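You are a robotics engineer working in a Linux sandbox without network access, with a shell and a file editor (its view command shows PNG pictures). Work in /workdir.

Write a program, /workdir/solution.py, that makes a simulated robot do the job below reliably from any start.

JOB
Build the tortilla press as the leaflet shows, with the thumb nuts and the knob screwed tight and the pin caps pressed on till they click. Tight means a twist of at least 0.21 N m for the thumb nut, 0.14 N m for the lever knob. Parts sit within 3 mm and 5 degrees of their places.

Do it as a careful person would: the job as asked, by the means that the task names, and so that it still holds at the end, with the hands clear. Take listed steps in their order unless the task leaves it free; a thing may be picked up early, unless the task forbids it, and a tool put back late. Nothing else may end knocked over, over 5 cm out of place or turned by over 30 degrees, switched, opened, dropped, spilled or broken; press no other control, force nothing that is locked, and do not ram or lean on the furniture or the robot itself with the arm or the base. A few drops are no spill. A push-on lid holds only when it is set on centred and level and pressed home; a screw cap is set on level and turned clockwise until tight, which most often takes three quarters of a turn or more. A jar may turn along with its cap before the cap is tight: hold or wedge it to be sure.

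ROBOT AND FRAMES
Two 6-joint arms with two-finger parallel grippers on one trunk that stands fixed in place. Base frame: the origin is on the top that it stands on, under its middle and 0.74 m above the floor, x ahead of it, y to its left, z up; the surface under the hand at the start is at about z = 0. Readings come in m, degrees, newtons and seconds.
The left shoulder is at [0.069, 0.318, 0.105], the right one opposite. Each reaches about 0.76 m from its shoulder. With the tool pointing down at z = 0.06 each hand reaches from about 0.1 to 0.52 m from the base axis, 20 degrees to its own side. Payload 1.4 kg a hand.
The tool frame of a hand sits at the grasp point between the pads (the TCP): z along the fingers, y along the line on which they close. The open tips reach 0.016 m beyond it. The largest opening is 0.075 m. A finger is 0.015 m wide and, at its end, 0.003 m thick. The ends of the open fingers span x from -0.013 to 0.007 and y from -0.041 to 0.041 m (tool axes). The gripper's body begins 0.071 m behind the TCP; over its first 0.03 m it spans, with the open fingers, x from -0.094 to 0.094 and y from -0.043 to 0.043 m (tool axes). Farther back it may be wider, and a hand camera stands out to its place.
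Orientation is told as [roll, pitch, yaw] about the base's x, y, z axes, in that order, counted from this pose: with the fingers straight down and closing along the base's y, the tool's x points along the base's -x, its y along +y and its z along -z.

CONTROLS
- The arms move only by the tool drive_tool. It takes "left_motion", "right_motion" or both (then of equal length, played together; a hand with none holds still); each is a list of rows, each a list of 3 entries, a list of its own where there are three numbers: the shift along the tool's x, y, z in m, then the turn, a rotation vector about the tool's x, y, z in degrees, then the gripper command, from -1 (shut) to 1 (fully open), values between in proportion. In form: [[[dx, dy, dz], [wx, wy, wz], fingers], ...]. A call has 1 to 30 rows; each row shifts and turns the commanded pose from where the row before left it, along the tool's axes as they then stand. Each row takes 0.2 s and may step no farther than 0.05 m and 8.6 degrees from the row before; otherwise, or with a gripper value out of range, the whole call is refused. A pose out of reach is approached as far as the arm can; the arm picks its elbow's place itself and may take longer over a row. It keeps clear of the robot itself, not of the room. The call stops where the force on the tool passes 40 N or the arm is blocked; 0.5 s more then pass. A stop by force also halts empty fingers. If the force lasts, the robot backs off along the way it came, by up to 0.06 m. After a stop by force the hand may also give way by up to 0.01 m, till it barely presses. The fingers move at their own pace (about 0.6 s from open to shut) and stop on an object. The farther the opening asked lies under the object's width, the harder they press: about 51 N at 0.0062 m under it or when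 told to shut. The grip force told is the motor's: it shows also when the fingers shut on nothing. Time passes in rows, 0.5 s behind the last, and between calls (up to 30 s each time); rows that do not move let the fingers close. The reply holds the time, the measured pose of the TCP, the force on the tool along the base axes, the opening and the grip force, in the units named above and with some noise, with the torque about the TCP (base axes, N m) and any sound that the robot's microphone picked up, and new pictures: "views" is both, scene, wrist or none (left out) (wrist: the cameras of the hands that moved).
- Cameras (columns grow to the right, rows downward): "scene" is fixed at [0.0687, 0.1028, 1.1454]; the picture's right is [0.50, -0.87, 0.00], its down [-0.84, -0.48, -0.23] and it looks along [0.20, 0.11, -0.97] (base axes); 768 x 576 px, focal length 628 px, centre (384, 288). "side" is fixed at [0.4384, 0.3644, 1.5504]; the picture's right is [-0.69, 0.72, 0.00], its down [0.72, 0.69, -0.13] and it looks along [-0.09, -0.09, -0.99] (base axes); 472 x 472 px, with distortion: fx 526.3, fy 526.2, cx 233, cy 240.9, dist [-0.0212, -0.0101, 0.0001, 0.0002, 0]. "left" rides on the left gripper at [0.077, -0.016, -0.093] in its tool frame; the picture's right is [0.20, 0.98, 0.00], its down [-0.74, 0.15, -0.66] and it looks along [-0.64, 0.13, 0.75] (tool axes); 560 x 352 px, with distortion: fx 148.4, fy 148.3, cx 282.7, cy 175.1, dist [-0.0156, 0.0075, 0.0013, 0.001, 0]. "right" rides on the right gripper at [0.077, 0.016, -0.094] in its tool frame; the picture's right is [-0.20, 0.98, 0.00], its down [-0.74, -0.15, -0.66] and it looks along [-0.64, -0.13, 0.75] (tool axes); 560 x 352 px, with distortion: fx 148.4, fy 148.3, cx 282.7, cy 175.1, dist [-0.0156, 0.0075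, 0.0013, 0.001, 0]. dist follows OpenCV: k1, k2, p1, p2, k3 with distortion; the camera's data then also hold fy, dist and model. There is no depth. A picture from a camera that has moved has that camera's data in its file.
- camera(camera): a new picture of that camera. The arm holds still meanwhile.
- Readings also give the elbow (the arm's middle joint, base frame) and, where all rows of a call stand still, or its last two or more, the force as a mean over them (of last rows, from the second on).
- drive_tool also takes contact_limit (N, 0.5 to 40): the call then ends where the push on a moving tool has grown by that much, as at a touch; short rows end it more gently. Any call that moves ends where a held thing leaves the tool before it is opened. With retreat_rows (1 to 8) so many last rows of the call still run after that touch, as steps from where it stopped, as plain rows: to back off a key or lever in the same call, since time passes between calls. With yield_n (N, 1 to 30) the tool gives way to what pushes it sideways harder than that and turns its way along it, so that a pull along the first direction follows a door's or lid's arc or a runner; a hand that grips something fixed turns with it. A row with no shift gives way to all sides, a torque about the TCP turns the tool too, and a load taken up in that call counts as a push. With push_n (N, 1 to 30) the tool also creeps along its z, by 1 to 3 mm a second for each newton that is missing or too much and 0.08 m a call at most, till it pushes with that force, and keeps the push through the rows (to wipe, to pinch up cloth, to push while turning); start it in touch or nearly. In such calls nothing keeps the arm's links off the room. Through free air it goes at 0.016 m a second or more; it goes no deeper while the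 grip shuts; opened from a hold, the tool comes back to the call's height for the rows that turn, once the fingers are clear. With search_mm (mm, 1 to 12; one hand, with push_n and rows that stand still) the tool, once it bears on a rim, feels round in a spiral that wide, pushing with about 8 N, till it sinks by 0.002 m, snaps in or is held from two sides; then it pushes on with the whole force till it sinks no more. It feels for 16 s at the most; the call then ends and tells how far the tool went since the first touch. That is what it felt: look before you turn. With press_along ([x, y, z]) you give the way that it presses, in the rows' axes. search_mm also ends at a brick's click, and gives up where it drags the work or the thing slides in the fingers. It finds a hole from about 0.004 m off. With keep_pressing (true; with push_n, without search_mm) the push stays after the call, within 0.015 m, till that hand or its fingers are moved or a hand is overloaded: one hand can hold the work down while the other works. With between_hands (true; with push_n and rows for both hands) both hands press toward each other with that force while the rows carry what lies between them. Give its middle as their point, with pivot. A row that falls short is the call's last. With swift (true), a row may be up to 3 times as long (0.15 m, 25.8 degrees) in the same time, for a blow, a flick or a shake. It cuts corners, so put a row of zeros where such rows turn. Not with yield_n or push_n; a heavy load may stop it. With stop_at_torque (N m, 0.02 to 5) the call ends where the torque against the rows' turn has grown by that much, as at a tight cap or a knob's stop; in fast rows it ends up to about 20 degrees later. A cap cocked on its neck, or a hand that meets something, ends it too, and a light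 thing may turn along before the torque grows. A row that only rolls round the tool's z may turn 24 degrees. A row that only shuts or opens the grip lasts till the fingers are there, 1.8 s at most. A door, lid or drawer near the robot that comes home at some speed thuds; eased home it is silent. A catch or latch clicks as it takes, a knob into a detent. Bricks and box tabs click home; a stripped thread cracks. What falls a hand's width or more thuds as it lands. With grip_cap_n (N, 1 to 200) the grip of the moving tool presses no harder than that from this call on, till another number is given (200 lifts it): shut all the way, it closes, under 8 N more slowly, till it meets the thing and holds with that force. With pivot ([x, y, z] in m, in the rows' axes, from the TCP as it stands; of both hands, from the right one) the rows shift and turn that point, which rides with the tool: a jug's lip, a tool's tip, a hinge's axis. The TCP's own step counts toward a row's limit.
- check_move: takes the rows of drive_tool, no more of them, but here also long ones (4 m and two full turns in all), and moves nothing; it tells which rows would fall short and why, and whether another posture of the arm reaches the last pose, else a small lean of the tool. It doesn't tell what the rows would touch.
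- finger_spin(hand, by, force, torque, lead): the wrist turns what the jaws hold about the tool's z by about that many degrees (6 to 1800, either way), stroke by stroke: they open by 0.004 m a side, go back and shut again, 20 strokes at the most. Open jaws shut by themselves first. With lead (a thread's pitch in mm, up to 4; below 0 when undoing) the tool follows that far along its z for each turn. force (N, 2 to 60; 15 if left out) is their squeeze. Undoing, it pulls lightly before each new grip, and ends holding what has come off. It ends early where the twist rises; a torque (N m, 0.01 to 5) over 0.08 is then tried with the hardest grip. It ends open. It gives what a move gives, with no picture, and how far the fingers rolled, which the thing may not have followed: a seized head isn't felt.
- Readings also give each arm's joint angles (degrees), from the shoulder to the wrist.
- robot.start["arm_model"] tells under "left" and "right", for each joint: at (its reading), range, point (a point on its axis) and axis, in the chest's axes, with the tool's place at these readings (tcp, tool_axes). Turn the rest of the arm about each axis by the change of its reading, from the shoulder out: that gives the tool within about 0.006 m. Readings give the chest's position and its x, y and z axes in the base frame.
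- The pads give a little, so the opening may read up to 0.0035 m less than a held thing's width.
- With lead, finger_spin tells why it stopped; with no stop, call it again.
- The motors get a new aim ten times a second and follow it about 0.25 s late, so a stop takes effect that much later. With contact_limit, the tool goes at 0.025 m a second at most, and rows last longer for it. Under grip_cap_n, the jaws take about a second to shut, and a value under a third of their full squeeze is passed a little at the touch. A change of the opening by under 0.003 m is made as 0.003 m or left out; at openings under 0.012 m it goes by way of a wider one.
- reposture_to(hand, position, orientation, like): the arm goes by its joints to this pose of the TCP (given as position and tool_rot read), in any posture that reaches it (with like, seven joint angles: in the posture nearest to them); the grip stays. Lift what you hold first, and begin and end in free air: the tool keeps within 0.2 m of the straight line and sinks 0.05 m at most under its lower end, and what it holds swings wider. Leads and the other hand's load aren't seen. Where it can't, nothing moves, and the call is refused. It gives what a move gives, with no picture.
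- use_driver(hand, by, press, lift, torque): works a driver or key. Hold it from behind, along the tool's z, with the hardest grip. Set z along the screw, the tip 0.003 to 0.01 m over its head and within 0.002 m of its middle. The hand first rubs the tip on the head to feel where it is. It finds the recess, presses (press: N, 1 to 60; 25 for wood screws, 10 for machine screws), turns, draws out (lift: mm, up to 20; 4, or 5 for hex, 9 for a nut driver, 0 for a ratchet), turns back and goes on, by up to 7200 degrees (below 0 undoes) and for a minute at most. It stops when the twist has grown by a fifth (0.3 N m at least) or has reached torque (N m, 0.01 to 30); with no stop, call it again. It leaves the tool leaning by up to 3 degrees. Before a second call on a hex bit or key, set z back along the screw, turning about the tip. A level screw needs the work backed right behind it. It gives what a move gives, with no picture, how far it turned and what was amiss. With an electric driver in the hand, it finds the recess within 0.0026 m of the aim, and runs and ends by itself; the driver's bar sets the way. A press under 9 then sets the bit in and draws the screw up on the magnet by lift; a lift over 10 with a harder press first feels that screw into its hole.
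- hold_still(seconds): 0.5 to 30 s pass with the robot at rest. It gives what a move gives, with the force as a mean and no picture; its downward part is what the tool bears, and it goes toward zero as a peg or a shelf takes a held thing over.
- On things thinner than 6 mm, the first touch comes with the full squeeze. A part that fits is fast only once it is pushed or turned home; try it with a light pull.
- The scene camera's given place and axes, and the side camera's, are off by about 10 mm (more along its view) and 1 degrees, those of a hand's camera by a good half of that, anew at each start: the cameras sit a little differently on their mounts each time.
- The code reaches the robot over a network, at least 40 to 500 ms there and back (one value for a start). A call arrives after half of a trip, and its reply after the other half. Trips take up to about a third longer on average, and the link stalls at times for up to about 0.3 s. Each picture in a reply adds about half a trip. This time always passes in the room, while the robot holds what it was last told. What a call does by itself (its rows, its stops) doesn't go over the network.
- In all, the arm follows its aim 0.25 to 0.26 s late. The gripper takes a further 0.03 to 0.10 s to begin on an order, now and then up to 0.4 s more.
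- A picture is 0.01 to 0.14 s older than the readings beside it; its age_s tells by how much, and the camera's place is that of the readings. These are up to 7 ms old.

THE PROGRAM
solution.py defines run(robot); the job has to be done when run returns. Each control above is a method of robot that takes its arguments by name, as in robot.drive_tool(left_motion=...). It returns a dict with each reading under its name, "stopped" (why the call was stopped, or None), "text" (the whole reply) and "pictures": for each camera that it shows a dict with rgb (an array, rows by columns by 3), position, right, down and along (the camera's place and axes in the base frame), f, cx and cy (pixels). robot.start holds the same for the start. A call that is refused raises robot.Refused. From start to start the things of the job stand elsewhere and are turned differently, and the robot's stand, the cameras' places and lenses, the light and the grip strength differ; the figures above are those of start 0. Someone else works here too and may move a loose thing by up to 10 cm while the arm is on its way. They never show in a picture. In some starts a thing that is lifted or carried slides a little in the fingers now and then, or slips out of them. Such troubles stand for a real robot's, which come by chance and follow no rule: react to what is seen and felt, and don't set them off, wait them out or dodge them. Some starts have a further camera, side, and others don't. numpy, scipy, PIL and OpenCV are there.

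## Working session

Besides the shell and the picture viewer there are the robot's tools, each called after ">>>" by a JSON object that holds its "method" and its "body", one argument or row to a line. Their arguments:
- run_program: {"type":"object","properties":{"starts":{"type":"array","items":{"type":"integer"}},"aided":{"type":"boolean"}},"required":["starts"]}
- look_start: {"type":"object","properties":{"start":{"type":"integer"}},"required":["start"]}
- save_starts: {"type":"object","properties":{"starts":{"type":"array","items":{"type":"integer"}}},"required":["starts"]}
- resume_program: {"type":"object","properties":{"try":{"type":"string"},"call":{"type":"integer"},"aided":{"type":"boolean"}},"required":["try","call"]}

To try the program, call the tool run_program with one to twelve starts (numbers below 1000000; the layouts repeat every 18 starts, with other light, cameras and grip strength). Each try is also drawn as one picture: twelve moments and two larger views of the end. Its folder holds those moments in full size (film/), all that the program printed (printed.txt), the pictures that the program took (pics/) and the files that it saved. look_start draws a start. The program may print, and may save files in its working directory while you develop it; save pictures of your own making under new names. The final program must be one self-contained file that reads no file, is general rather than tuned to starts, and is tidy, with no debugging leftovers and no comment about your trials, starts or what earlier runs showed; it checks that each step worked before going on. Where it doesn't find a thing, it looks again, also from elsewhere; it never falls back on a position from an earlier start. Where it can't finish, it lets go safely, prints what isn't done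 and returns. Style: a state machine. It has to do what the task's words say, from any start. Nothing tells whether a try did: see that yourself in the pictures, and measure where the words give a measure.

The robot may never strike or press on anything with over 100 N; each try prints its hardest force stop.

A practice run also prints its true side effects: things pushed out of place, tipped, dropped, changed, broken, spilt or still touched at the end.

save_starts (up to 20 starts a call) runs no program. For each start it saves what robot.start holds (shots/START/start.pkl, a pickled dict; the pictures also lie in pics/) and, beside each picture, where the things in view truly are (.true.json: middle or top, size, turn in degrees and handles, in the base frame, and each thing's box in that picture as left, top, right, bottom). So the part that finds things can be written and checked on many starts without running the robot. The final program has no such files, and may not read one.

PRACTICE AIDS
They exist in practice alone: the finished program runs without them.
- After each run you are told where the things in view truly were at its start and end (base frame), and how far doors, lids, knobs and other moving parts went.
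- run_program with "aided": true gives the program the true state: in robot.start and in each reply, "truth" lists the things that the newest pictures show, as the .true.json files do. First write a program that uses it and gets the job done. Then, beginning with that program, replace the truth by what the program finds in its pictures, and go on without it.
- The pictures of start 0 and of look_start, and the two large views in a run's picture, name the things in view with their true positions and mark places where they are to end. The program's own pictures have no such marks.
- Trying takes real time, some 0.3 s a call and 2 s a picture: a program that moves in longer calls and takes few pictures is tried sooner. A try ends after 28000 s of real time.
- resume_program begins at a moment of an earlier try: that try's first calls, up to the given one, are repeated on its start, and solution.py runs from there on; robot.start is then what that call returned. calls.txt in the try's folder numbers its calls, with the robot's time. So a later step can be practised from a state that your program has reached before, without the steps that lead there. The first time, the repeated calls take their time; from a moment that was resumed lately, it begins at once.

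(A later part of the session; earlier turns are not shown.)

```bash
cd /workdir; cat src/s12_job.py
```

```text
# ---------------------------------------------------------------------------------------------
# Fitting the parts to the press
# ---------------------------------------------------------------------------------------------

def thread_of(kind):
    """How far over its seat a part comes to rest before it is screwed down."""
    return THREAD_RUN if kind in SCREWED else 0.0


def sits(thing, T, above=0.0):
    """Whether a part is believed to be at T, or up to that far before it."""
    how = HANDLING[thing.kind]
    keys = how.keys[:1] if thing.kind in SWIVELLING else how.keys
    misses = apply(inv(T) @ thing.pose, keys) - keys
    along = misses @ how.way
    return along.max() < above + 0.0035 and norm(misses - np.outer(along, how.way)).max() < 0.006


class Fitter(Hands):
    """fitted holds the parts on the press by their step's name, and done counts the finished steps."""

    def __init__(self, robot):
        super().__init__(robot)
        self.base = next(thing for thing in self.missing if thing.kind == "base")
        self.fitted, self.done = {"base": self.base}, 0

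    @property
    def step(self):
        return LEAFLET[min(self.done, len(LEAFLET) - 1)]

    @property
    def anchor(self):
        return self.fitted[self.step.anchor]

    @property
    def pin(self):
        """The pin that this step's cap goes on."""
        return self.fitted[self.step.name.replace("cap", "pin")] if self.step.kind == "cap" else None

    def loose(self, kind):
        return [thing for thing in self.things if thing.kind == kind and thing.parent is None]

    def forget(self, thing):
        """A part that has gone from the press has to be fitted anew; the plate and the lever cannot go."""
        if thing.kind in SWIVELLING and thing in self.fitted.values():
            return thing.hand_to(self.base)
        super().forget(thing)
        for number, step in enumerate(LEAFLET):
            if self.fitted.get(step.name) is thing:
                del self.fitted[step.name]
                self.done = min(self.done, number)
        if thing is self.base:
            raise Trouble("the base is not where it was")

    def nudge(self, mm, *parts):
        """Allows that the base has been pushed, and those of parts that can swing swung, by about that much."""
        self.base.blur(self.base.looseness((mm, mm, 0.01), (0.01, 0.01, mm / 3)))
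        for part in parts:
            if part.kind in SWIVELLING:
                pivot = part.pose @ shift(*HANDLING[part.kind].keys[0])
                part.blur(part.looseness((mm / 3, mm / 3, 0.01), (0.01, 0.01, 0.6 * mm), pivot))

    def seat_near(self, T):
        """Of the like seats of this step's part on its anchor, the one that is turned most as T."""
        seats = self.step.seat @ HANDLING[self.step.kind].seat_turns
        return min(seats, key=lambda seat: apart(self.anchor.pose @ seat, T)[1])

    def square_up(self, thing):
        """Of a thing's like turns, counts from the one that stands upright and faces like the base."""
        turns = HANDLING[thing.kind].turns
        poses = inv(self.base.pose) @ thing.pose @ turns
        thing.rebase(turns[(2 * poses[:, 2, 2] + poses[:, 0, 0]).argmax()])

    def insert(self, arm, anchor, seat, travel):
        """Moves the held part from that far off to its seat on anchor; tells which hands looked on."""
        thing, how, other = arm.held, HANDLING[arm.held.kind], self.other(arm)
        hover, rest = raised(seat, travel, how.way), raised(seat, thread_of(thing.kind))
        guides, viewers = [self.base], [arm]
        if thing.kind == "cap":
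            guides, viewers = [self.base, self.pin], [other, arm]
        for attempt in range(3):
            if thing.kind in WATCHED or (attempt and thing.kind != "cap"):
                postures = self.line(arm, self.holding_at(arm, anchor.pose @ rest))
                if self.watch(other, thing, self.base, postures=postures):
                    viewers = [other, arm]
            self.nudge(1, anchor)
            self.align(arm, viewers, anchor, hover, *guides)
            short = self.work_in(arm, self.holding_at(arm, anchor.pose @ rest), -anchor.pose[:3, :3] @ how.way,
                                 travel - CLEARANCE - thread_of(thing.kind))
            for viewer in viewers:
                self.look(viewer, thing, self.base)
            droop = 0.0035 * (thing.kind in SWIVELLING)
            if short < 0.0035 + droop and sits(thing, anchor.pose @ rest, droop):
                return viewers
            self.slide(arm, self.holding_at(arm, anchor.pose @ hover), 0.005)
        raise Trouble(f"the {thing.kind} does not go into its place")

    def leave(self, arm, anchor):
        """Lets go of a part that is now on the press."""
        thing = arm.held
        self.let_go(arm, anchor if anchor.kind in SWIVELLING else self.base)
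        self.square_up(thing)
        self.nudge(0.3)
        thing.blur(thing.looseness(0.7, 0.5))
        self.draw_off(arm, Z if HANDLING[thing.kind].way is Z else -arm.hand.pose[:3, 2])

    def take_again(self, thing, anchor, seat, travel):
        """Grips a part that is on the press and moves it to seat; tells which hands looked on."""
        _, arm, _, grip, way, *_ = self.plan_regrip(thing)
        self.park(self.other(arm))
        self.travel(arm, self.reach(arm, raised(thing.pose @ grip, HOVER, way)), HANDLING[thing.kind].width + WIDE)
        self.look(arm, thing, self.base)
        self.grasp(arm, thing, grip, way)
        viewers = self.insert(arm, anchor, seat, travel)
        self.leave(arm, anchor)
        return viewers

    def check_seat(self, viewers, height):
        """Looks whether this step's part sits that high over its seat; if so, believes its fit."""
        thing, anchor = self.fitted[self.step.name], self.anchor
        for viewer in viewers:
            self.look(viewer, thing, thing.parent, self.base)
        place = anchor.pose @ raised(self.seat_near(thing.pose), height)
        if sits(thing, place):
            offset, information = untwist(inv(thing.pose) @ place), np.linalg.inv(spread(*PLAY[thing.kind]))
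            self.belief.absorb(anchor, thing, Fit(offset, information, information @ offset, 1, 1))

    def steady_pin(self, arm, T):
        """Has the other hand hold the pin's head, clear of this hand at T."""
        holds, costs = self.rate_pairs(arm, T[None], self.pin)
        if not np.isfinite(costs).any():
            raise Trouble("the other hand cannot hold the pin")
        other, hold = self.other(arm), holds[costs.argmin()]
        if not np.isfinite(self.space(other, without=[self.pin]).rate(hold, -hold[:3, 2], HOVER)):
            self.park(arm)
        self.take_hold(other, self.pin, inv(self.pin.pose) @ hold)

    def press_cap(self, arm):
        """Presses the cap in one hand and its pin in the other together; the other then lets go."""
        other, way = self.other(arm), self.anchor.pose[:3, 1]
        self.press_together({arm: way, other: -way})
        self.nudge(2)
        self.let_go(other)
        self.draw_off(other, -other.hand.pose[:3, 2])


# ---------------------------------------------------------------------------------------------
# The job as a state machine: each state returns the next one
# ---------------------------------------------------------------------------------------------

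ATTEMPTS_A_STEP = 20
STRAIGHT, STRAIGHT_ENOUGH = 0.0012, 0.0025


class Job(Fitter):
    def __init__(self, robot):
        super().__init__(robot)
        self.attempts, self.tight, self.move = 0, False, None

    def run(self, state):
        while state:
            try:
                state = state()
            except (Trouble, np.linalg.LinAlgError) as trouble:
                print(f"{self.step.name}: {trouble}")
                for arm in self.arms:
                    arm.mishaps.append(arm.hand.pose)
                self.attempts += 1
                state = self.recover
            if self.attempts > ATTEMPTS_A_STEP:
                state = self.give_up()

    def survey(self):
        """Finds the parts and measures them from close by."""
        for arm in self.arms:
            self.wrist_picture(arm)
        self.tour(lambda: self.missing)
        for arm in self.arms:
            self.base.seen_close = False
            self.inspect(self.base, [arm])
        if self.base in self.missing:
            raise Trouble("the base is not to be found")
        for thing in sorted(self.things, key=lambda thing: -thing.centre[1]):
            if thing.kind != "leaflet" and thing.parent is None:
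                self.inspect(thing, self.nearest_arms(thing))
        return self.next_step

    def next_step(self):
        """Picks the state that takes the present step further."""
        if self.done == len(LEAFLET):
            return self.finish
        if self.base in self.missing:
            return self.survey
        thing = self.fitted.get(self.step.name)
        if thing is None:
            return self.choose
        if thing.kind == "cap":
            return self.review if self.snaps else self.press
        if self.tight:
            return self.review if thing.kind == "knob" else self.tick_off
        if not sits(thing, self.anchor.pose @ self.seat_near(thing.pose), thread_of(thing.kind)):
            return self.refit
        return self.tighten if thing.kind in SCREWED else self.tick_off

    def tick_off(self):
        print(f"{self.step.name}: done")
        self.done += 1
        self.attempts, self.snaps, self.tight = 0, 0, False
        for arm in self.arms:
            arm.mishaps.clear()
        return self.next_step

    def choose(self):
        """Looks for this step's part and plans its move."""
        kind = self.step.kind
        self.attempts += 1
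        self.scan_with("scene")
        self.seek(kind, lambda: not self.loose(kind))
        for thing in self.loose(kind):
            self.inspect(thing, self.nearest_arms(thing))
        if not self.loose(kind):
            raise Trouble(f"no {kind} is to be found")
        self.move = self.plan_move(self.loose(kind), self.anchor.pose @ self.step.seat, self.pin)
        return self.fetch

    def fetch(self):
        """Picks the part up, unless it or its neighbours turn out to lie elsewhere."""
        _, arm, thing, grip, way, *_ = self.move
        opening, expected, missing = HANDLING[thing.kind].width + WIDE, thing.pose, len(self.missing)
        self.park(self.other(arm))
        self.travel(arm, self.reach(arm, raised(thing.pose @ grip, HOVER, way)), opening)
        if not self.look(arm, thing, others=5):
            arm.mishaps.append(thing.pose @ grip)
            if thing in self.things:
                self.forget(thing)
        if len(self.missing) > missing:
            self.scan_with(arm)
            return self.choose
        distance, angle = apart(expected, thing.pose)
        room = self.space(arm, opening, [thing]).rate(thing.pose @ grip, way, HOVER)
        if distance > 0.008 or angle > 6 or not np.isfinite(room):
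            return self.choose
        self.grasp(arm, thing, grip, way)
        self.draw_off(arm, way)
        self.look(arm, thing)
        return self.set_down if self.move.is_relay else self.fit

    def set_down(self):
        """Puts the held part on the table."""
        _, arm, thing, _, _, place, _ = self.move
        self.travel(arm, self.reach(arm, self.holding_at(arm, raised(place, 0.02))))
        self.look(arm, thing, others=4)
        self.settle(arm, self.holding_at(arm, raised(place, 0.012)), 2 * MM, tries=2)
        self.wiggle_to(arm, self.holding_at(arm, raised(place, -0.002)))
        if self.short_of(arm, self.holding_at(arm, place), -Z) > 0.005:
            raise Trouble(f"something is in the way under the {thing.kind}")
        self.let_go(arm)
        self.square_up(thing)
        lying = GUISES[thing.kind].lying
        thing.put(None, shift(*thing.pose[:2, 3]) @ turn(2, heading(thing.pose)) @ lying, spread(0.01, 0.01))
        thing.blur(thing.looseness((3, 3, 0.15), (0.05, 0.05, 2)))
        self.draw_off(arm, Z)
        self.look(arm, thing)
        return self.next_step

    def fit(self):
        """Brings the held part to its seat; a cap is pressed on at once."""
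        _, arm, thing, _, _, place, _ = self.move
        how, anchor, seat = HANDLING[thing.kind], self.anchor, self.seat_near(place)
        if self.pin:
            self.steady_pin(arm, self.holding_at(arm, anchor.pose @ seat))
        self.travel(arm, self.reach(arm, self.holding_at(arm, anchor.pose @ raised(seat, how.travel, how.way))))
        viewers = self.insert(arm, anchor, seat, how.travel)
        self.fitted[self.step.name] = thing
        if self.pin:
            self.press_cap(arm)
        self.leave(arm, anchor)
        self.check_seat(viewers, thread_of(thing.kind))
        return self.next_step

    def refit(self):
        """Takes a part again that has not stayed in its place."""
        thing = self.fitted[self.step.name]
        self.attempts += 1
        viewers = self.take_again(thing, self.anchor, self.seat_near(thing.pose), HANDLING[thing.kind].travel)
        self.check_seat(viewers, thread_of(thing.kind))
        return self.next_step

    def tighten(self):
        """Screws down a nut or the knob that stands on its thread."""
        thing, anchor = self.fitted[self.step.name], self.anchor
        height = np.clip((inv(anchor.pose @ self.step.seat) @ thing.pose)[2, 3], 0, THREAD_RUN)
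        strokes = self.plan_strokes(thing, anchor.pose @ self.step.seat)
        strokes = strokes._replace(axis=inv(anchor.pose) @ strokes.axis)
        arm = strokes.arm
        grip = inv(thing.pose) @ anchor.pose @ raised(strokes.axis, height) @ strokes.grip
        self.park(self.other(arm))
        self.travel(arm, self.reach(arm, raised(thing.pose @ grip, 0.02)), HANDLING[thing.kind].width + WIDE)
        self.look(arm, thing, self.base)
        self.close_in(arm, thing, grip, Z, 0.02)
        self.screw(strokes, thing, anchor, height)
        self.tight = True
        self.let_go(arm)
        thing.local = thing.local @ shift(z=-height)
        thing.blur(thing.looseness((0.3, 0.3, 3), 0.3))
        self.nudge(2, anchor)
        self.draw_off(arm, Z)
        self.check_seat([arm], 0)
        if not sits(thing, anchor.pose @ self.seat_near(thing.pose)):
            self.tight = False
            raise Trouble(f"the {thing.kind} has jammed over its seat")
        return self.next_step

    def press(self):
        """Takes a loose cap and its pin anew, with the stiffest holds, and presses them together."""
        cap = self.fitted[self.step.name]
        arm = min(self.arms, key=lambda arm: arm.side * self.anchor.pose[1, 1])
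        poses, costs = self.rate_holds(arm, cap)
        costs = costs + self.rate_pairs(arm, poses, self.pin)[1].min(0, initial=np.inf)
        if not np.isfinite(costs).any():
            raise Trouble("the hands cannot hold the cap and its pin")
        self.park(arm)
        self.steady_pin(arm, poses[costs.argmin()])
        self.take_hold(arm, cap, inv(cap.pose) @ poses[costs.argmin()])
        self.press_cap(arm)
        self.let_go(arm)
        self.draw_off(arm, -arm.hand.pose[:3, 2])
        if not self.snaps:
            raise Trouble("the cap does not click")
        return self.next_step

    def review(self):
        """Sets the plate or the lever straight if this step has swung it about its pin."""
        step = [step for step in LEAFLET[:self.done] if step.kind in SWIVELLING][-1]
        thing, (pivot, end) = self.fitted[step.name], HANDLING[step.kind].keys
        self.nudge(2.5, thing)
        seen = False
        for arm in self.arms:
            self.watch(arm, thing, self.base, key=1)
            seen |= self.look(arm, thing, self.base)
        if not seen:
            raise Trouble(f"the {thing.kind} is not to be seen")
        seat = inv(self.base.pose) @ thing.pose
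        aside = apply(inv(step.seat) @ seat, end)[1]
        if abs(aside) < min(STRAIGHT * (1 + self.attempts / 8), STRAIGHT_ENOUGH):
            return self.tick_off
        self.attempts += 2
        swing = shift(*pivot) @ turn(2, aside / (pivot - end)[0] / DEG) @ shift(*-pivot)
        self.take_again(thing, self.base, seat @ swing, 0.002)
        return self.review

    def recover(self):
        """Frees both hands, putting down what they carry."""
        for arm in self.arms:
            if arm.opening == SHUT and arm.held in (None, *self.fitted.values()):
                self.let_go(arm, self.anchor if arm.held and arm.held.kind in ("pad", "knob") else self.base)
                self.draw_off(arm, -arm.hand.pose[:3, 2])
        for arm in self.arms:
            if arm.held:
                self.set_fingers(arm, SHUT)
                self.scan_with("scene")
                self.move = self.plan_set_down(arm)
                return self.set_down
        return self.next_step

    def finish(self):
        for arm in self.arms:
            self.park(arm)
        print("The tortilla press is built.")

    def give_up(self):
        """Puts down what the hands hold and draws them back."""
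        for arm in self.arms:
            with suppress(Trouble):
                if arm.held not in (None, *self.fitted.values()):
                    self.move = self.plan_set_down(arm)
                    self.set_down()
            with suppress(Trouble):
                if arm.opening == SHUT:
                    self.let_go(arm)
                    self.draw_off(arm, Z)
                self.park(arm)
        print("Not done:", ", ".join(step.name for step in LEAFLET[self.done:]) or "drawing the hands back")


def run(robot):
    job = Job(robot)
    job.run(job.survey)
```

```bash
cd /workdir; cat src/s11_skills.py; cat dev/x16.py; cat dev/hook.py
```

```text
# ---------------------------------------------------------------------------------------------
# Picking, placing, pressing and screwing
# ---------------------------------------------------------------------------------------------

THREAD_RUN, THREAD_PITCH = 0.006, 0.001
TIGHT = {"nut": 0.3, "knob": 0.2}
CLUTCH_GRIP, FULL_GRIP = 18, 200
WIGGLE = (0.4, -0.4, 0.4, -0.4, 0.4, -0.4, 0.35, -0.25, 0.12, 0)
LEAD, HARDEST_PUSH = 0.012, 6


class Hands(Planner):
    def drive(self, plans, **options):
        stopped = super().drive(plans, **options)
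        for arm in self.arms:
            if arm.held and arm.width < (min(HANDLING[arm.held.kind].widths) - 8) * MM:
                thing = self.unload(arm, None)
                self.forget(thing)
                raise Trouble(f"the {thing.kind} slipped out of the fingers")
        return stopped

    def feel(self, arm, thing):
        """Checks that the shut fingers have the thing between them."""
        misses = arm.width / MM - np.array(HANDLING[thing.kind].widths)
        if misses.max() < -12:
            self.forget(thing)
        if not np.any((misses > -5) & (misses < 3)):
            raise Trouble(f"the fingers closed to {arm.width:.4f} m on the {thing.kind}")

    def unload(self, arm, parent):
        thing, arm.held, arm.joints.load = arm.held, None, []
        thing.hand_to(parent)
        return thing

    def close_in(self, arm, thing, grip, way, distance):
        """From that far off along way, looks once more and brings the open fingers round a thing."""
        self.settle(arm, raised(thing.pose @ grip, 0.8 * distance, way), 2 * MM, tries=2)
        self.look(arm, thing)
        if self.slide(arm, raised(thing.pose @ grip, 0.003, way)):
            raise Trouble(f"the hand met something on its way to the {thing.kind}")
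        self.settle(arm, thing.pose @ grip, 1 * MM, tries=3)

    def squeeze(self, arm, thing):
        if self.drive({arm: [(arm.aim, SHUT)] * 2}, grip_cap_n=FULL_GRIP):
            raise Trouble("the fingers were stopped")
        self.feel(arm, thing)

    def grasp(self, arm, thing, grip, way):
        """Takes a thing into the hand, from the hover over it."""
        self.close_in(arm, thing, grip, way, HOVER)
        self.squeeze(arm, thing)
        slip = untwist(inv(arm.hand.pose) @ thing.pose @ grip) * (1, 0, 1, 0, 1, 0)
        thing.put(arm.hand, twist(slip) @ inv(grip), spread(0.01, 0.01))
        thing.blur(thing.looseness((0.8, 0.3, 0.6), (0.7, 1.5, 0.7), arm.hand.pose @ shift(z=0.008)))
        centre = apply(thing.local, CENTRES_OF_MASS.get(thing.kind, thing.shape.middle))
        arm.held, arm.joints.load = thing, [(6, centre, MASSES[thing.kind] * GRAVITY)]

    def take_hold(self, arm, thing, grip):
        """Grips a pin's head or a cap where it sits."""
        way = -(thing.pose @ grip)[:3, 2]
        self.travel(arm, self.reach(arm, raised(thing.pose @ grip, HOVER, way)), HANDLING[thing.kind].width + WIDE)
        self.look(arm, thing, thing.parent)
        self.close_in(arm, thing, grip, way, HOVER)
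        self.squeeze(arm, thing)

    def let_go(self, arm, parent=None):
        """Eases off and opens the fingers a little."""
        if arm.held:
            self.unload(arm, parent)
        plan = self.rows_through(arm, [arm.q], 0.01)
        aim = plan[-1][0]
        self.drive({arm: plan + [(aim, arm.opening)] + [(aim, min(arm.width + NARROW + 1 * MM, FULL_OPENING))] * 2})

    def draw_off(self, arm, way):
        """Moves straight out along way or, where that is cramped, along the way with the most room."""
        aside = [unit(ring(disc(1, corners=8), slope)) for slope in (1, 0.15)]
        ways = np.vstack([way, Z, -arm.hand.pose[:3, 2], *aside])
        poses = raised(arm.hand.pose, np.linspace(0, HOVER, 8)[1:], ways[:, None])
        qs = arm.solve(poses)
        reached = np.cumprod(arm.slack(qs) > 0, 1) > 0
        scores = np.full(reached.shape, -1 * MM)
        scores[reached] = np.minimum(self.space(arm).clearance(qs[reached]), 2 * MM)
        best = (scores.sum(1) + 6 * MM * (np.arange(len(ways)) == 0)).argmax()
        if reached[best, 0] and self.slide(arm, poses[best][reached[best]][-1]):
            raise Trouble(f"the {arm.name} hand did not come free")

    def holding_at(self, arm, T):
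        return T @ inv(arm.held.local)

    def align(self, arm, viewers, anchor, seat, *guides):
        """Looks and corrects until the held part stands at seat in anchor's frame."""
        for _ in range(4):
            for viewer in viewers:
                self.look(viewer, arm.held, anchor, *guides)
            T = self.holding_at(arm, anchor.pose @ seat)
            if self.miss(arm, T) < 0.7 * MM:
                return
            self.settle(arm, T, 0.7 * MM, tries=3)

    def wiggle_to(self, arm, T, push=None):
        """Goes over to a pose near by under a fading wiggle; may push with a force as well."""
        q = self.reach(arm, T)
        shares = np.minimum(np.arange(1, len(WIGGLE) + 1) / 6, 1)
        aims = arm.aim + np.outer(shares, arm.command(q, push) - arm.aim) + np.outer(WIGGLE, quiet_dither(q))
        return self.drive({arm: [(aim, arm.opening) for aim in aims]})

    def short_of(self, arm, T, way):
        """How far the held part's keys have yet to go along way until the hand is at T."""
        keys = apply(arm.held.local, HANDLING[arm.held.kind].keys)
        return ((apply(T, keys) - apply(arm.hand.pose, keys)) @ way).max()

    def work_in(self, arm, T, way, rim):
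        """Works the held part along way until the hand is at T; tells how far short it stays.

        Stuck on the rim, which lies that far before T, it taps round about; past it, it pushes harder.
        """
        taps = list(T @ arm.held.local @ TAPS[arm.held.kind] @ inv(arm.held.local))
        force, short = 0.0, self.short_of(arm, T, way)
        while short > 1 * MM:
            aimed = max(short - LEAD, -0.002)
            if self.wiggle_to(arm, raised(T, aimed, -way), force * way):
                break
            before, short = short, self.short_of(arm, T, way)
            on_rim = short > rim - max(0.0025, rim / 7)
            if before - short > 0.003 and short - aimed < 0.0055:
                force = max(force - 1, 0)
            elif short < 0.0025 or (on_rim and not taps) or (force == HARDEST_PUSH and before - short < 1 * MM):
                break
            elif on_rim:
                T, force = taps.pop(0), 0.0
                self.wiggle_to(arm, raised(T, max(rim, short) + 0.003, -way))
                short = self.short_of(arm, T, way)
            else:
                force = min(force + 1.5, HARDEST_PUSH)
        return short

    def press_together(self, pushes):
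        """Pushes each hand along its way, harder and harder, until a snap is heard."""
        postures, snaps = {arm: arm.q for arm in pushes}, self.snaps

        def lean_in(force, rows):
            aims = {arm: arm.command(postures[arm], way * force) for arm, way in pushes.items()}
            rows = max(rows, *(int(np.abs(aims[arm] - arm.aim).sum() / 6) + 1 for arm in pushes))
            shares = np.r_[np.arange(1, rows + 1) / rows, 1, 1]
            return self.drive({arm: [(arm.aim + (aims[arm] - arm.aim) * share, arm.opening) for share in shares]
                               for arm in pushes})

        for force in (5, 10, 13, 15, 17, 19, 21):
            if lean_in(force, 4) or self.snaps > snaps:
                break
        lean_in(0, 8)

    def swing(self, arm, axis, grip, start, end, stride, opening):
        """A plan that turns the hand about the z of axis from one angle to another."""
        angles = np.linspace(start, end, 1 + max(1, int(np.ceil(abs(end - start) / stride))))[1:]
        return [(arm.command(q), opening) for q in self.reach(arm, axis @ turn(2, angles) @ grip)]

    def screw(self, strokes, thing, anchor, height):
        """Screws down the part between the fingers, which stands that high over its seat on anchor."""
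        arm, grip, sweep = strokes.arm, strokes.grip, strokes.sweep
        opening = HANDLING[thing.kind].width + WIDE
        turned = angle = 0.0

        def stroke(stride, length, **options):
            nonlocal turned, angle
            axis = raised(anchor.pose @ strokes.axis, max(height - turned / 360 * THREAD_PITCH, 0) - 0.5 * MM)
            if angle < -sweep + length / 2:
                back = self.swing(arm, raised(axis, 1 * MM), grip, angle, 0, 18, opening)
                if self.drive({arm: [(arm.aim, opening)] * 2 + back}, swift=True):
                    raise Trouble(f"the hand met something round the {thing.kind}")
                angle = 0.0
            plan = self.swing(arm, axis, grip, angle, max(angle - length, -sweep), stride, SHUT)
            stopped = self.drive({arm: [(arm.aim, SHUT)] + plan}, swift=stride > 8, **options)
            self.feel(arm, thing)
            done = (angle - heading(inv(axis) @ arm.hand.pose @ inv(grip)) + 30) % 360 - 30
            turned, angle = turned + done, angle - done
            return bool(stopped) and "torque" in stopped, done

        while turned < 3600 and not stroke(15, sweep, stop_at_torque=0.25, grip_cap_n=CLUTCH_GRIP)[0]:
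            pass
        for _ in range(8):
            stopped, done = stroke(2, 56, stop_at_torque=TIGHT[thing.kind], grip_cap_n=FULL_GRIP)
            if stopped and done < 12:
                return
        raise Trouble(f"the {thing.kind} does not get tight")


# whole job with checkpoints at each tick_off / survey end
def _wrap(name):
    f=getattr(Job,name)
    def g(self):
        L('STATE',name,self.step.name); t0=time.process_time()
        try: r=f(self)
        except Trouble as e: L('TROUBLE',e); raise
        if name=='choose': m=self.move; L('MOVE',m.arm.name,round(m.cost,2),'relay' if m.is_relay else '',m.thing.centre/MM,'way',m.way,'grip',mmdeg(m.grip).round(0),f'{time.process_time()-t0:.1f}s')
        if name in('tick_off','survey','set_down','tighten') or (name=='fit' and self.step.kind in SCREWED+('cap',)): checkpoint(self,self,f'{name} done={self.done}')
        if name=='finish': self.picture('scene'); [self.picture(a.name) for a in self.arms]
        if name=='tick_off' and self.done>=LAST: return None
        return r
    setattr(Job,name,g)
for _n in 'survey tick_off choose fetch set_down fit refit tighten press review recover finish give_up'.split(): _wrap(_n)
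def _after(cls,name,report):
    f=getattr(cls,name)
    def g(self,*a,**k):
        t0=time.process_time(); r=f(self,*a,**k); report(self,r,time.process_time()-t0,*a,**k); return r
    setattr(cls,name,g)
_after(Finder,'watch',lambda s,r,t,arm,*a,**k:L('WATCH',arm.name,r,(inv(s.base.pose)@arm.camera.pose)[:3,3]/MM,f'{t:.1f}s'))
_after(Hands,'short_of',lambda s,r,t,arm,T,way:L('WORK',round(r/MM,1),mmdeg(inv(T@arm.held.local)@arm.held.pose)))
_after(Hands,'work_in',lambda s,r,t,*a:L('SHORT',round(r/MM,1)))
_after(Hands,'screw',lambda s,r,t,st,*a:L('SCREWED',st.arm.name,st.sweep,round(st.cost,2)))
_after(Fitter,'take_again',lambda s,r,t,thing,*a:L('RETAKEN',thing.kind))
_sits=sits
def sits(thing,T,above=0.0):
    r=_sits(thing,T,above); k=HANDLING[thing.kind].keys; who=sys._getframe(1).f_code.co_name
    if who in('insert','check_seat') or not r: L('SITS',who,r,round(norm(apply(inv(T)@thing.pose,k)-k).max()/MM,1),mmdeg(inv(T)@thing.pose))
    return r
_look=Finder.look
def look(self,arm,*w,**k):
    r=_look(self,arm,*w,**k)
    if sys._getframe(1).f_code.co_name=='review':
        st=[s for s in LEAFLET if s.kind==w[0].kind][0]; L('ASIDE',arm.name,r,apply(inv(self.base.pose@st.seat)@w[0].pose,HANDLING[st.kind].keys)[:,1]/MM)
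    return r
Finder.look=look
def run(robot):
    job=restore(robot)
    if job is None: job=Job(robot); state=job.survey
    else:
        if 'base' not in vars(job):
            job.base=job.fitted['base']; job.snaps=0; job.tight=False
            for n,a in(('wear pad','plate'),('knob','lever')):
                if n in job.fitted: job.fitted[n].hand_to(job.fitted[a])
        job.attempts=0; state=job.next_step
        if job.done==len(LEAFLET): job.done-=1; job.tight=True
    try: job.run(state)
    except Exception:
        import traceback; traceback.print_exc(file=_LOG); _LOG.flush(); raise

# ======================= development hook =======================
import os,sys,pickle,time,glob
np.set_printoptions(precision=2,suppress=True,linewidth=200)
_LOG=open('log.txt','w') if 'runs' in os.getcwd() else sys.stdout
DEV=dict(calls=0,pic=0,last=None,im=None,t=0)
def L(*a):
    print(f"[{DEV['calls']} {DEV['t']:.0f}s]",*a,file=_LOG); _LOG.flush()
def mmdeg(T): d=untwist(T); return np.r_[d[:3]/MM,d[3:]/DEG]
_call=Rig.call
def call(self,control,**kw):
    DEV['calls']+=1
    r=_call(self,control,**kw); DEV['t']=r['t']
    if control!='camera':
        s=control
        for a in self.arms:
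            if a.name+'_motion' in kw or kw.get('hand')==a.name:
                s+=f" {a.name[0]} n={len(kw.get(a.name+'_motion',[]))} p={a.hand.pose[:3,3]/MM} lag={(a.as_read(a.q)[:3,3]-a.as_read(a.aim-(a.command(a.q)-a.q))[:3,3])/MM} dq={a.q-a.aim} F={r[a.name+'_wrist_force']} M={r[a.name+'_wrist_torque']} w={a.width/MM:.1f}/{r[a.name+'_finger_force']}"
                with open('joints.txt','a') as f: print(a.name,len(kw.get(a.name+'_motion',[])),-sum(f[2][2] for f in a.joints.load)/9.81,int(a.aim_known),*a.q,*a.aim,*r[a.name+'_wrist_force'],*r[a.name+'_wrist_torque'],file=f)
        extra=[l for l in r['text'].split('\n') if not l.startswith(('left_','right_','left joints allow','right joints allow','t:','chest','stops so far'))]
        L(s,{k:v for k,v in kw.items() if 'motion' not in k and control!='reposture_to'} or '',r['stopped'] or '',' | '.join(extra)[:300])
    return r
Rig.call=call
_picture=Rig.picture
def picture(self,camera):
    DEV['calls']+=1; r=self.robot.camera(camera=camera); p=Picture(r['pictures'][camera])
    with open(f"view{DEV['calls']:04d}.pkl",'wb') as f: pickle.dump(dict(camera=camera,data={k:v for k,v in r['pictures'][camera].items() if k!='rgb'},truth=r.get('truth'),arms={a.name:(a.q,a.width,a.camera.pose,a.hand.pose,a.held and self.things.index(a.held)) for a in self.arms},things=[(t.kind,t.pose,t.parent is not None) for t in self.things]),f)
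    DEV['truth']=r.get('truth')
    for a in self.arms:
        if a.name==camera:
            seat=inv(a.as_read(a.q))@p.stated_pose; d=mmdeg(DEV.setdefault(camera,seat)@inv(seat))
            L('picture',camera)
    return p
Rig.picture=picture
def _flush():
    if DEV['im'] is not None: cv2.imwrite(DEV['name'],DEV['im'][...,::-1],[cv2.IMWRITE_JPEG_QUALITY,88])
_observe=Rig.observe
_fit_shape=fit_shape
def fit_shape(*a):
    f=_fit_shape(*a); DEV.setdefault('fits',[]).append(f); DEV['args']=a; return f
def observe(self,picture,viewer,thing,*a,**k):
    before=inv(viewer.pose)@thing.pose; t0=time.process_time(); DEV['fits']=[]
    fit=_observe(self,picture,viewer,thing,*a,**k); raw=fit or DEV['fits'][0]; _,shape,_,_,hidden=DEV['args']
    T=inv(viewer.pose)@thing.pose
    if DEV['last'] is not picture:
        DEV['last']=picture; DEV['im']=cv2.resize(picture.rgb,None,fx=2,fy=2,interpolation=cv2.INTER_CUBIC); DEV['name']=f"ov{DEV['calls']:04d}_{picture.size[0]}.jpg"
    U=T if fit or not raw else before@twist(raw.offset)
    i,_=picture.outline(shape,U,hidden,gap=2)
    for u in picture.project(apply(U,shape.rounded(i,inv(U)[:3,3]))): cv2.circle(DEV['im'],(int((u[0]*2+.5)*8),int((u[1]*2+.5)*8)),5,(0,255,0) if fit else (255,0,255),-1,cv2.LINE_AA,3)
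    _flush()
    P=self.belief.relation(viewer,thing)[2]
    L('   see',thing.kind,('OK' if fit is DEV['fits'][0] else 'MOVED') if fit else 'NO',' '.join(f'{r.score:.2f}/{r.size:.0f}' if r else '-' for r in DEV['fits']),'d',mmdeg(inv(before)@U).round(1),'sd',np.sqrt(np.diag(P))/np.r_[[MM]*3,[DEG]*3],f'{time.process_time()-t0:.2f}s')
    return fit
Rig.observe=observe
def _aided_things(rig,leaflet=None):
    for t in rig.robot.start['truth']:
        k,T=truth_pose(t)
        if k!='leaflet': add_thing(rig,k,T)
    if leaflet: add_thing(rig,'leaflet',shift(*leaflet[:2])@turn(2,leaflet[2])@shift(-0.0965)@turn(1,27),8)
def add_thing(rig,k,T,mm=2):
    th=Thing(rig.belief,k,T,spread(0.01,0.01)); th.blur(th.looseness((mm,mm,0.15),(0.05,0.05,mm*0.6))); rig.things.append(th); return th
def truth_report(rig,*kinds):
    for t in rig.reply.get('truth',[]):
        k,T=truth_pose(t)
        if k in kinds: L('TRUTH',{a:b for a,b in t.items() if a not in('box',)})
class _P(pickle.Pickler):
    def persistent_id(self,o):
        if o is DEV.get('robot'): return 'robot'
        if isinstance(o,type) and globals().get(o.__name__) is o and o.__module__==__name__: return 'class:'+o.__name__
        return None
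class _U(pickle.Unpickler):
    def persistent_load(self,i): return DEV['robot'] if i=='robot' else globals()[i[6:]]
def checkpoint(obj,rig,tag=''):
    rig.call('hold_still',seconds=0.5); DEV['robot']=rig.robot; keep=rig.reply; rig.reply={k:v for k,v in keep.items() if k!='pictures'}
    with open(f"cp{DEV['calls']:04d}_{DEV['t']:.2f}.pkl",'wb') as f: _P(f).dump((DEV['calls'],obj))
    rig.reply=keep; L('CHECKPOINT',tag)
def restore(robot):
    if robot.start['t']<0.5: return None
    DEV['robot']=robot; start=os.getcwd().split('_')[-1]
    files=sorted(f for f in glob.glob(f"/workdir/runs/*_{start}/cp*.pkl") if abs(float(f.split('_')[-1][:-4])-robot.start['t'])<0.011)
    DEV['calls'],obj=_U(open(files[-1],'rb')).load(); [setattr(a.joints,'load',[]) for a in obj.arms if not isinstance(a.joints.load,list)]; L('restored',files[-1]); return obj
_drive=Rig.drive
def drive(self,plans,**o):
    q0={a:(a.q.copy(),a.aim.copy()) for a in plans}
    st=_drive(self,plans,**o)
    if st and 'torque' not in st:
        for a,p in plans.items():
            L('PLAN from',q0[a][0].round(1),'now',a.q.round(1)); [L('  row',i+1,x[0].round(1),(a.as_read(x[0])[:3,3]/MM).round(0)) for i,x in enumerate(p[:30])]
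    return st
Rig.drive=drive
_forget=Finder.forget
def forget(self,t): L('FORGET',t.kind,t.centre/MM); _forget(self,t)
Finder.forget=forget
_scan=Finder.scan
def scan(self,*a,**k):
    before=list(self.missing); t0=time.process_time(); _scan(self,*a,**k)
    L('SCAN found',[(t.kind,(t.centre[:2]/MM).round().tolist()) for t in self.things if t in before],'missing',[t.kind for t in self.missing],f'{time.process_time()-t0:.1f}s')
Finder.scan=scan

_permits=Rig.permits
def permits(self,arm,qs):
    DEV['calls']+=1; r=self.robot.check_move(**{arm.name+'_motion':rows_for(arm,[(q,arm.opening) for q in qs])}); L('ASK',arm.name,qs[-1].round(),r['text'][:120]); return 'fall short' not in r['text']
Rig.permits=permits
```

>>> {"method": "resume_program", "body": {
  "try": "035_start42",
  "call": 809,
  "aided": true
}}

```text
start 42: the program ran to its end; ended at 2079 s after 40 calls; force stops 0; side effects: none; picture: runs/036_start42/film.png
truly, at the start (base frame, m): press base middle [0.365, -0.045, 0.021], turned -90.0 degrees; hinge bracket middle [0.098, 0.13, 0.025], turned -179.0 degrees; lever bracket middle [0.339, -0.306, 0.046], turned 89.0 degrees; pressing plate middle [0.545, 0.386, 0.031], turned -18.0 degrees; pivot pin middle [0.315, 0.15, 0.011], turned 30.0 degrees; wear pad middle [0.203, -0.248, 0.009], turned -31.0 degrees; press lever middle [0.323, -0.529, 0.017], turned 67.0 degrees; pivot pin middle [0.375, 0.147, 0.011], turned 30.0 degrees; thumb nut middle [0.332, 0.293, 0.008], turned -10.0 degrees; thumb nut middle [0.449, 0.118, 0.008], turned -14.0 degrees; thumb nut middle [0.449, -0.247, 0.008], turned 88.0 degrees; thumb nut middle [0.561, -0.43, 0.008], turned -166.0 degrees; pin cap middle [0.289, -0.215, 0.011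], turned -31.0 degrees; pin cap middle [0.404, -0.182, 0.011], turned -35.0 degrees; lever knob middle [0.458, -0.41, 0.017], turned -22.0 degrees; pin rest middle [0.344, 0.137, 0.007], turned -93.0 degrees
truly, at the end (base frame, m): press base middle [0.364, -0.044, 0.021], turned -90.0 degrees; hinge bracket middle [0.482, -0.045, 0.051], turned 91.0 degrees; lever bracket middle [0.246, -0.045, 0.072], turned 90.0 degrees; pressing plate middle [0.385, -0.046, 0.057], turned -90.0 degrees; pivot pin middle [0.483, -0.042, 0.061], turned 1.0 degrees; wear pad middle [0.354, -0.047, 0.085], turned 0.0 degrees; press lever middle [0.356, -0.044, 0.11], turned -90.0 degrees; pivot pin middle [0.246, -0.042, 0.103], turned 1.0 degrees; thumb nut middle [0.246, -0.102, 0.037], turned -92.0 degrees; thumb nut middle [0.482, 0.024, 0.037], turned -29.0 degrees; thumb nut middle [0.246, 0.012, 0.037], turned 153.0 degrees; thumb nut middle [0.482, -0.112, 0.037], turned -157.0 degrees; pin cap middle [0.483, -0.073, 0.061], turned -179.0 degrees; pin cap middle [0.247, -0.074, 0.103], turned -179.0 degrees; lever knob middle [0.462, -0.044, 0.132], turned 22.0 degrees
knob: done
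The tortilla press is built.
```

```bash
cd /workdir; cut -c1-220 runs/036_start42/log.txt | grep -av "^.*   see" | head -90
```

```text
[809 0s] restored /workdir/runs/035_start42/cp0809_1961.90.pkl
[809 0s] STATE review knob
[810 1969s] drive_tool l n=22 p=[358.5   54.42 142.5 ] lag=[-3.02 -0.76  1.96] dq=[-0.17 -0.71  0.46  0.07  0.12  0.12] F=[-3.3, 4.5, -2.2] M=[-0.05, 0.0, -0.02] w=74.8/0.0   
[810 1969s] WATCH left True [-83.31  38.03 205.13] 1.6s
[811 1969s] picture left
[811 1969s] ASIDE left True [-0.03 -5.8 ]
[812 1973s] reposture_to r n=0 p=[465.72 -50.79 181.14] lag=[0.71 0.36 2.34] dq=[-0.01  0.33 -1.12  0.51  0.06 -0.06] F=[0.6, -0.5, -0.1] M=[-0.03, 0.02, 0.01] w=41.4/0.0   
[813 1978s] drive_tool r n=23 p=[ 499.31 -105.38  110.86] lag=[-1.64  1.1  -3.  ] dq=[ 0.09  0.46 -0.25  0.51  0.28 -0.24] F=[0.2, 0.9, -0.1] M=[0.04, -0.02, 0.07] w=75.0/0.1   
[813 1978s] WATCH right True [ 79.9    4.   198.74] 1.9s
[814 1978s] picture right
[814 1978s] ASIDE right True [-0.03 -5.75]
[815 1985s] drive_tool l n=22 p=[ 99.2  529.51 316.71] lag=[0.72 1.64 2.58] dq=[ 0.54  0.19 -0.57  0.01 -0.54  0.26] F=[1.6, 2.7, 4.9] M=[-0.09, 0.02, 0.05] w=74.8/0.1   
[816 1988s] drive_tool r n=12 p=[356.31 -51.11 149.19] lag=[0.92 0.94 1.46] dq=[-0.14 -0.39  0.23 -0.54  0.34  0.13] F=[1.5, 1.1, 1.6] M=[0.0, 0.05, -0.06] w=42.0/0.1   
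[817 1988s] picture right
[818 1993s] drive_tool r n=14 p=[355.44 -51.34 140.9 ] lag=[ 0.37 -0.13  0.37] dq=[-0.08 -0.01 -0.07 -0.01  0.11 -0.17] F=[0.2, 0.2, 0.0] M=[-0.04, 0.0, 0.01] w=42.0/0.1   
[819 1993s] picture right
[820 1995s] drive_tool r n=4 p=[355.09 -51.83 113.22] lag=[ 0.57 -1.5  -2.24] dq=[-0.32  0.37 -0.1   0.13  0.2  -0.45] F=[0.3, 0.8, 2.5] M=[-0.07, 0.1, -0.01] w=42.0/0.0   
[821 1997s] drive_tool r n=2 p=[354.77 -51.15 113.67] lag=[-0.43 -0.   -1.84] dq=[-0.01  0.15  0.13 -0.07  0.01  0.11] F=[-0.2, -0.1, 0.1] M=[0.0, 0.03, 0.01] w=27.4/57.3 {'grip_cap_n': 200}  
[822 2005s] drive_tool l n=27 p=[152.6   26.92  87.93] lag=[-0.23  2.2   0.95] dq=[ 0.21 -0.64 -0.07  0.99  0.48  0.25] F=[0.9, -0.3, 0.8] M=[0.06, 0.07, 0.03] w=74.8/0.0   
[822 2005s] WATCH left True [-197.04  192.07   83.56] 1.5s
[823 2005s] picture left
[824 2005s] picture right
[825 2012s] drive_tool r n=14 p=[354.7  -49.53 114.03] lag=[-0.36 -1.32 -1.45] dq=[-0.18  0.26  0.54 -0.07  0.09  0.01] F=[0.1, -0.8, -2.2] M=[-0.02, 0.0, -0.02] w=27.4/56.3   
[826 2015s] drive_tool r n=14 p=[354.65 -47.9  115.44] lag=[-0.35  0.28 -0.04] dq=[-0.06  0.41  0.27  0.15  0.04 -0.08] F=[1.9, 1.5, -0.1] M=[0.05, -0.03, 0.02] w=27.4/56.8   
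[827 2015s] picture left
[828 2015s] picture right
[829 2022s] drive_tool r n=14 p=[353.6  -47.15 113.93] lag=[-0.64  0.1  -1.65] dq=[-0.04  0.28  0.82 -0.26  0.07  0.12] F=[0.9, 0.4, 0.3] M=[-0.05, -0.01, -0.01] w=27.4/57.1   
[830 2025s] drive_tool r n=14 p=[354.37 -47.73 114.78] lag=[-0.05 -0.34 -0.75] dq=[ 0.03  0.52  0.58  0.03 -0.22  0.24] F=[-1.7, -2.4, -2.9] M=[0.02, -0.19, 0.0] w=27.4/57.1   
[831 2029s] drive_tool r n=14 p=[355.   -47.33 114.56] lag=[ 0.86 -0.21 -1.04] dq=[-0.07  0.66  0.58 -0.14 -0.15 -0.03] F=[1.2, 1.2, 0.1] M=[0.01, -0.01, -0.01] w=27.4/56.5   
[832 2029s] picture left
[833 2029s] picture right
[833 2029s] WORK 1.3 [ 0.28 -0.15  1.08 -0.37 -0.14  0.19]
[834 2035s] drive_tool r n=10 p=[354.27 -47.3  113.76] lag=[-0.67  0.72  2.02] dq=[-0.01  0.24  0.69 -0.22  0.11 -0.19] F=[0.5, -0.5, 1.0] M=[-0.01, 0.06, 0.0] w=27.4/57.2   
[834 2035s] WORK 0.4 [-0.72  0.83  0.15  0.4  -0.12  0.31]
[834 2035s] SHORT 0.4
[835 2035s] picture left
[836 2035s] picture right
[836 2035s] SITS insert True 1.1 [-0.34  0.49  0.11  0.22 -0.19  0.26]
[837 2040s] drive_tool r n=4 p=[354.93 -46.76 115.73] lag=[0.4 0.7 1.7] dq=[-0.09  0.25  0.09 -0.06  0.   -0.06] F=[-0.4, -0.5, -0.7] M=[0.02, 0.0, 0.01] w=35.6/0.1   
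[838 2042s] drive_tool r n=6 p=[355.4  -45.47 155.58] lag=[0.64 1.11 4.5 ] dq=[-0.03 -0.24  0.16 -0.37 -0.07 -0.02] F=[-2.8, -1.7, -1.9] M=[0.02, -0.03, 0.01] w=35.6/0.1   
[838 2042s] RETAKEN lever
[838 2042s] STATE review knob
[839 2056s] drive_tool l n=30 p=[508.61  62.24 169.75] lag=[-2.15 -1.93  2.69] dq=[-0.18 -0.84  0.81 -0.41  0.41  0.48] F=[6.1, -2.0, 2.6] M=[0.06, 0.04, -0.01] w=74.8/0.0   
[840 2058s] drive_tool l n=8 p=[547.85  36.17 174.54] lag=[-2.32 -2.27  2.68] dq=[-0.18 -0.37 -0.07  0.36  0.51  0.49] F=[-3.8, 0.5, -2.1] M=[-0.01, -0.09, -0.06] w=74.8/0.1   
[840 2058s] WATCH left True [161.37  66.58 288.71] 7.7s
[841 2058s] picture left
[841 2058s] ASIDE left True [-0.1   0.93]
[842 2064s] drive_tool r n=10 p=[ 418.74 -118.    129.28] lag=[ 0.71 -0.11  2.81] dq=[-0.13  0.2  -0.05  0.09 -0.13 -0.32] F=[3.6, 1.6, 2.5] M=[-0.07, 0.07, 0.05] w=75.0/0.1   
[842 2064s] WATCH right True [  5.55  -1.55 215.6 ] 1.7s
[843 2064s] picture right
[843 2064s] ASIDE right True [0.25 0.92]
[843 2064s] STATE tick_off knob
[844 2067s] hold_still {'seconds': 0.5}  
[844 2067s] CHECKPOINT tick_off done=14
[844 2067s] STATE finish knob
[845 2073s] drive_tool l n=24 p=[100.58 528.28 315.91] lag=[2.02 0.34 1.68] dq=[ 0.41 -0.23 -0.02 -0.22 -0.85  0.17] F=[0.1, 1.4, -0.1] M=[0.02, -0.09, -0.01] w=74.8/0.1   
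[846 2078s] drive_tool r n=21 p=[  93.25 -541.82  325.53] lag=[ 0.42 -0.34  3.08] dq=[-0.19  0.1   0.06 -0.42  0.18 -0.17] F=[1.1, 0.7, -2.5] M=[-0.06, -0.02, -0.07] w=75.0/0.0   
[848 2078s] picture left
[849 2078s] picture right
```

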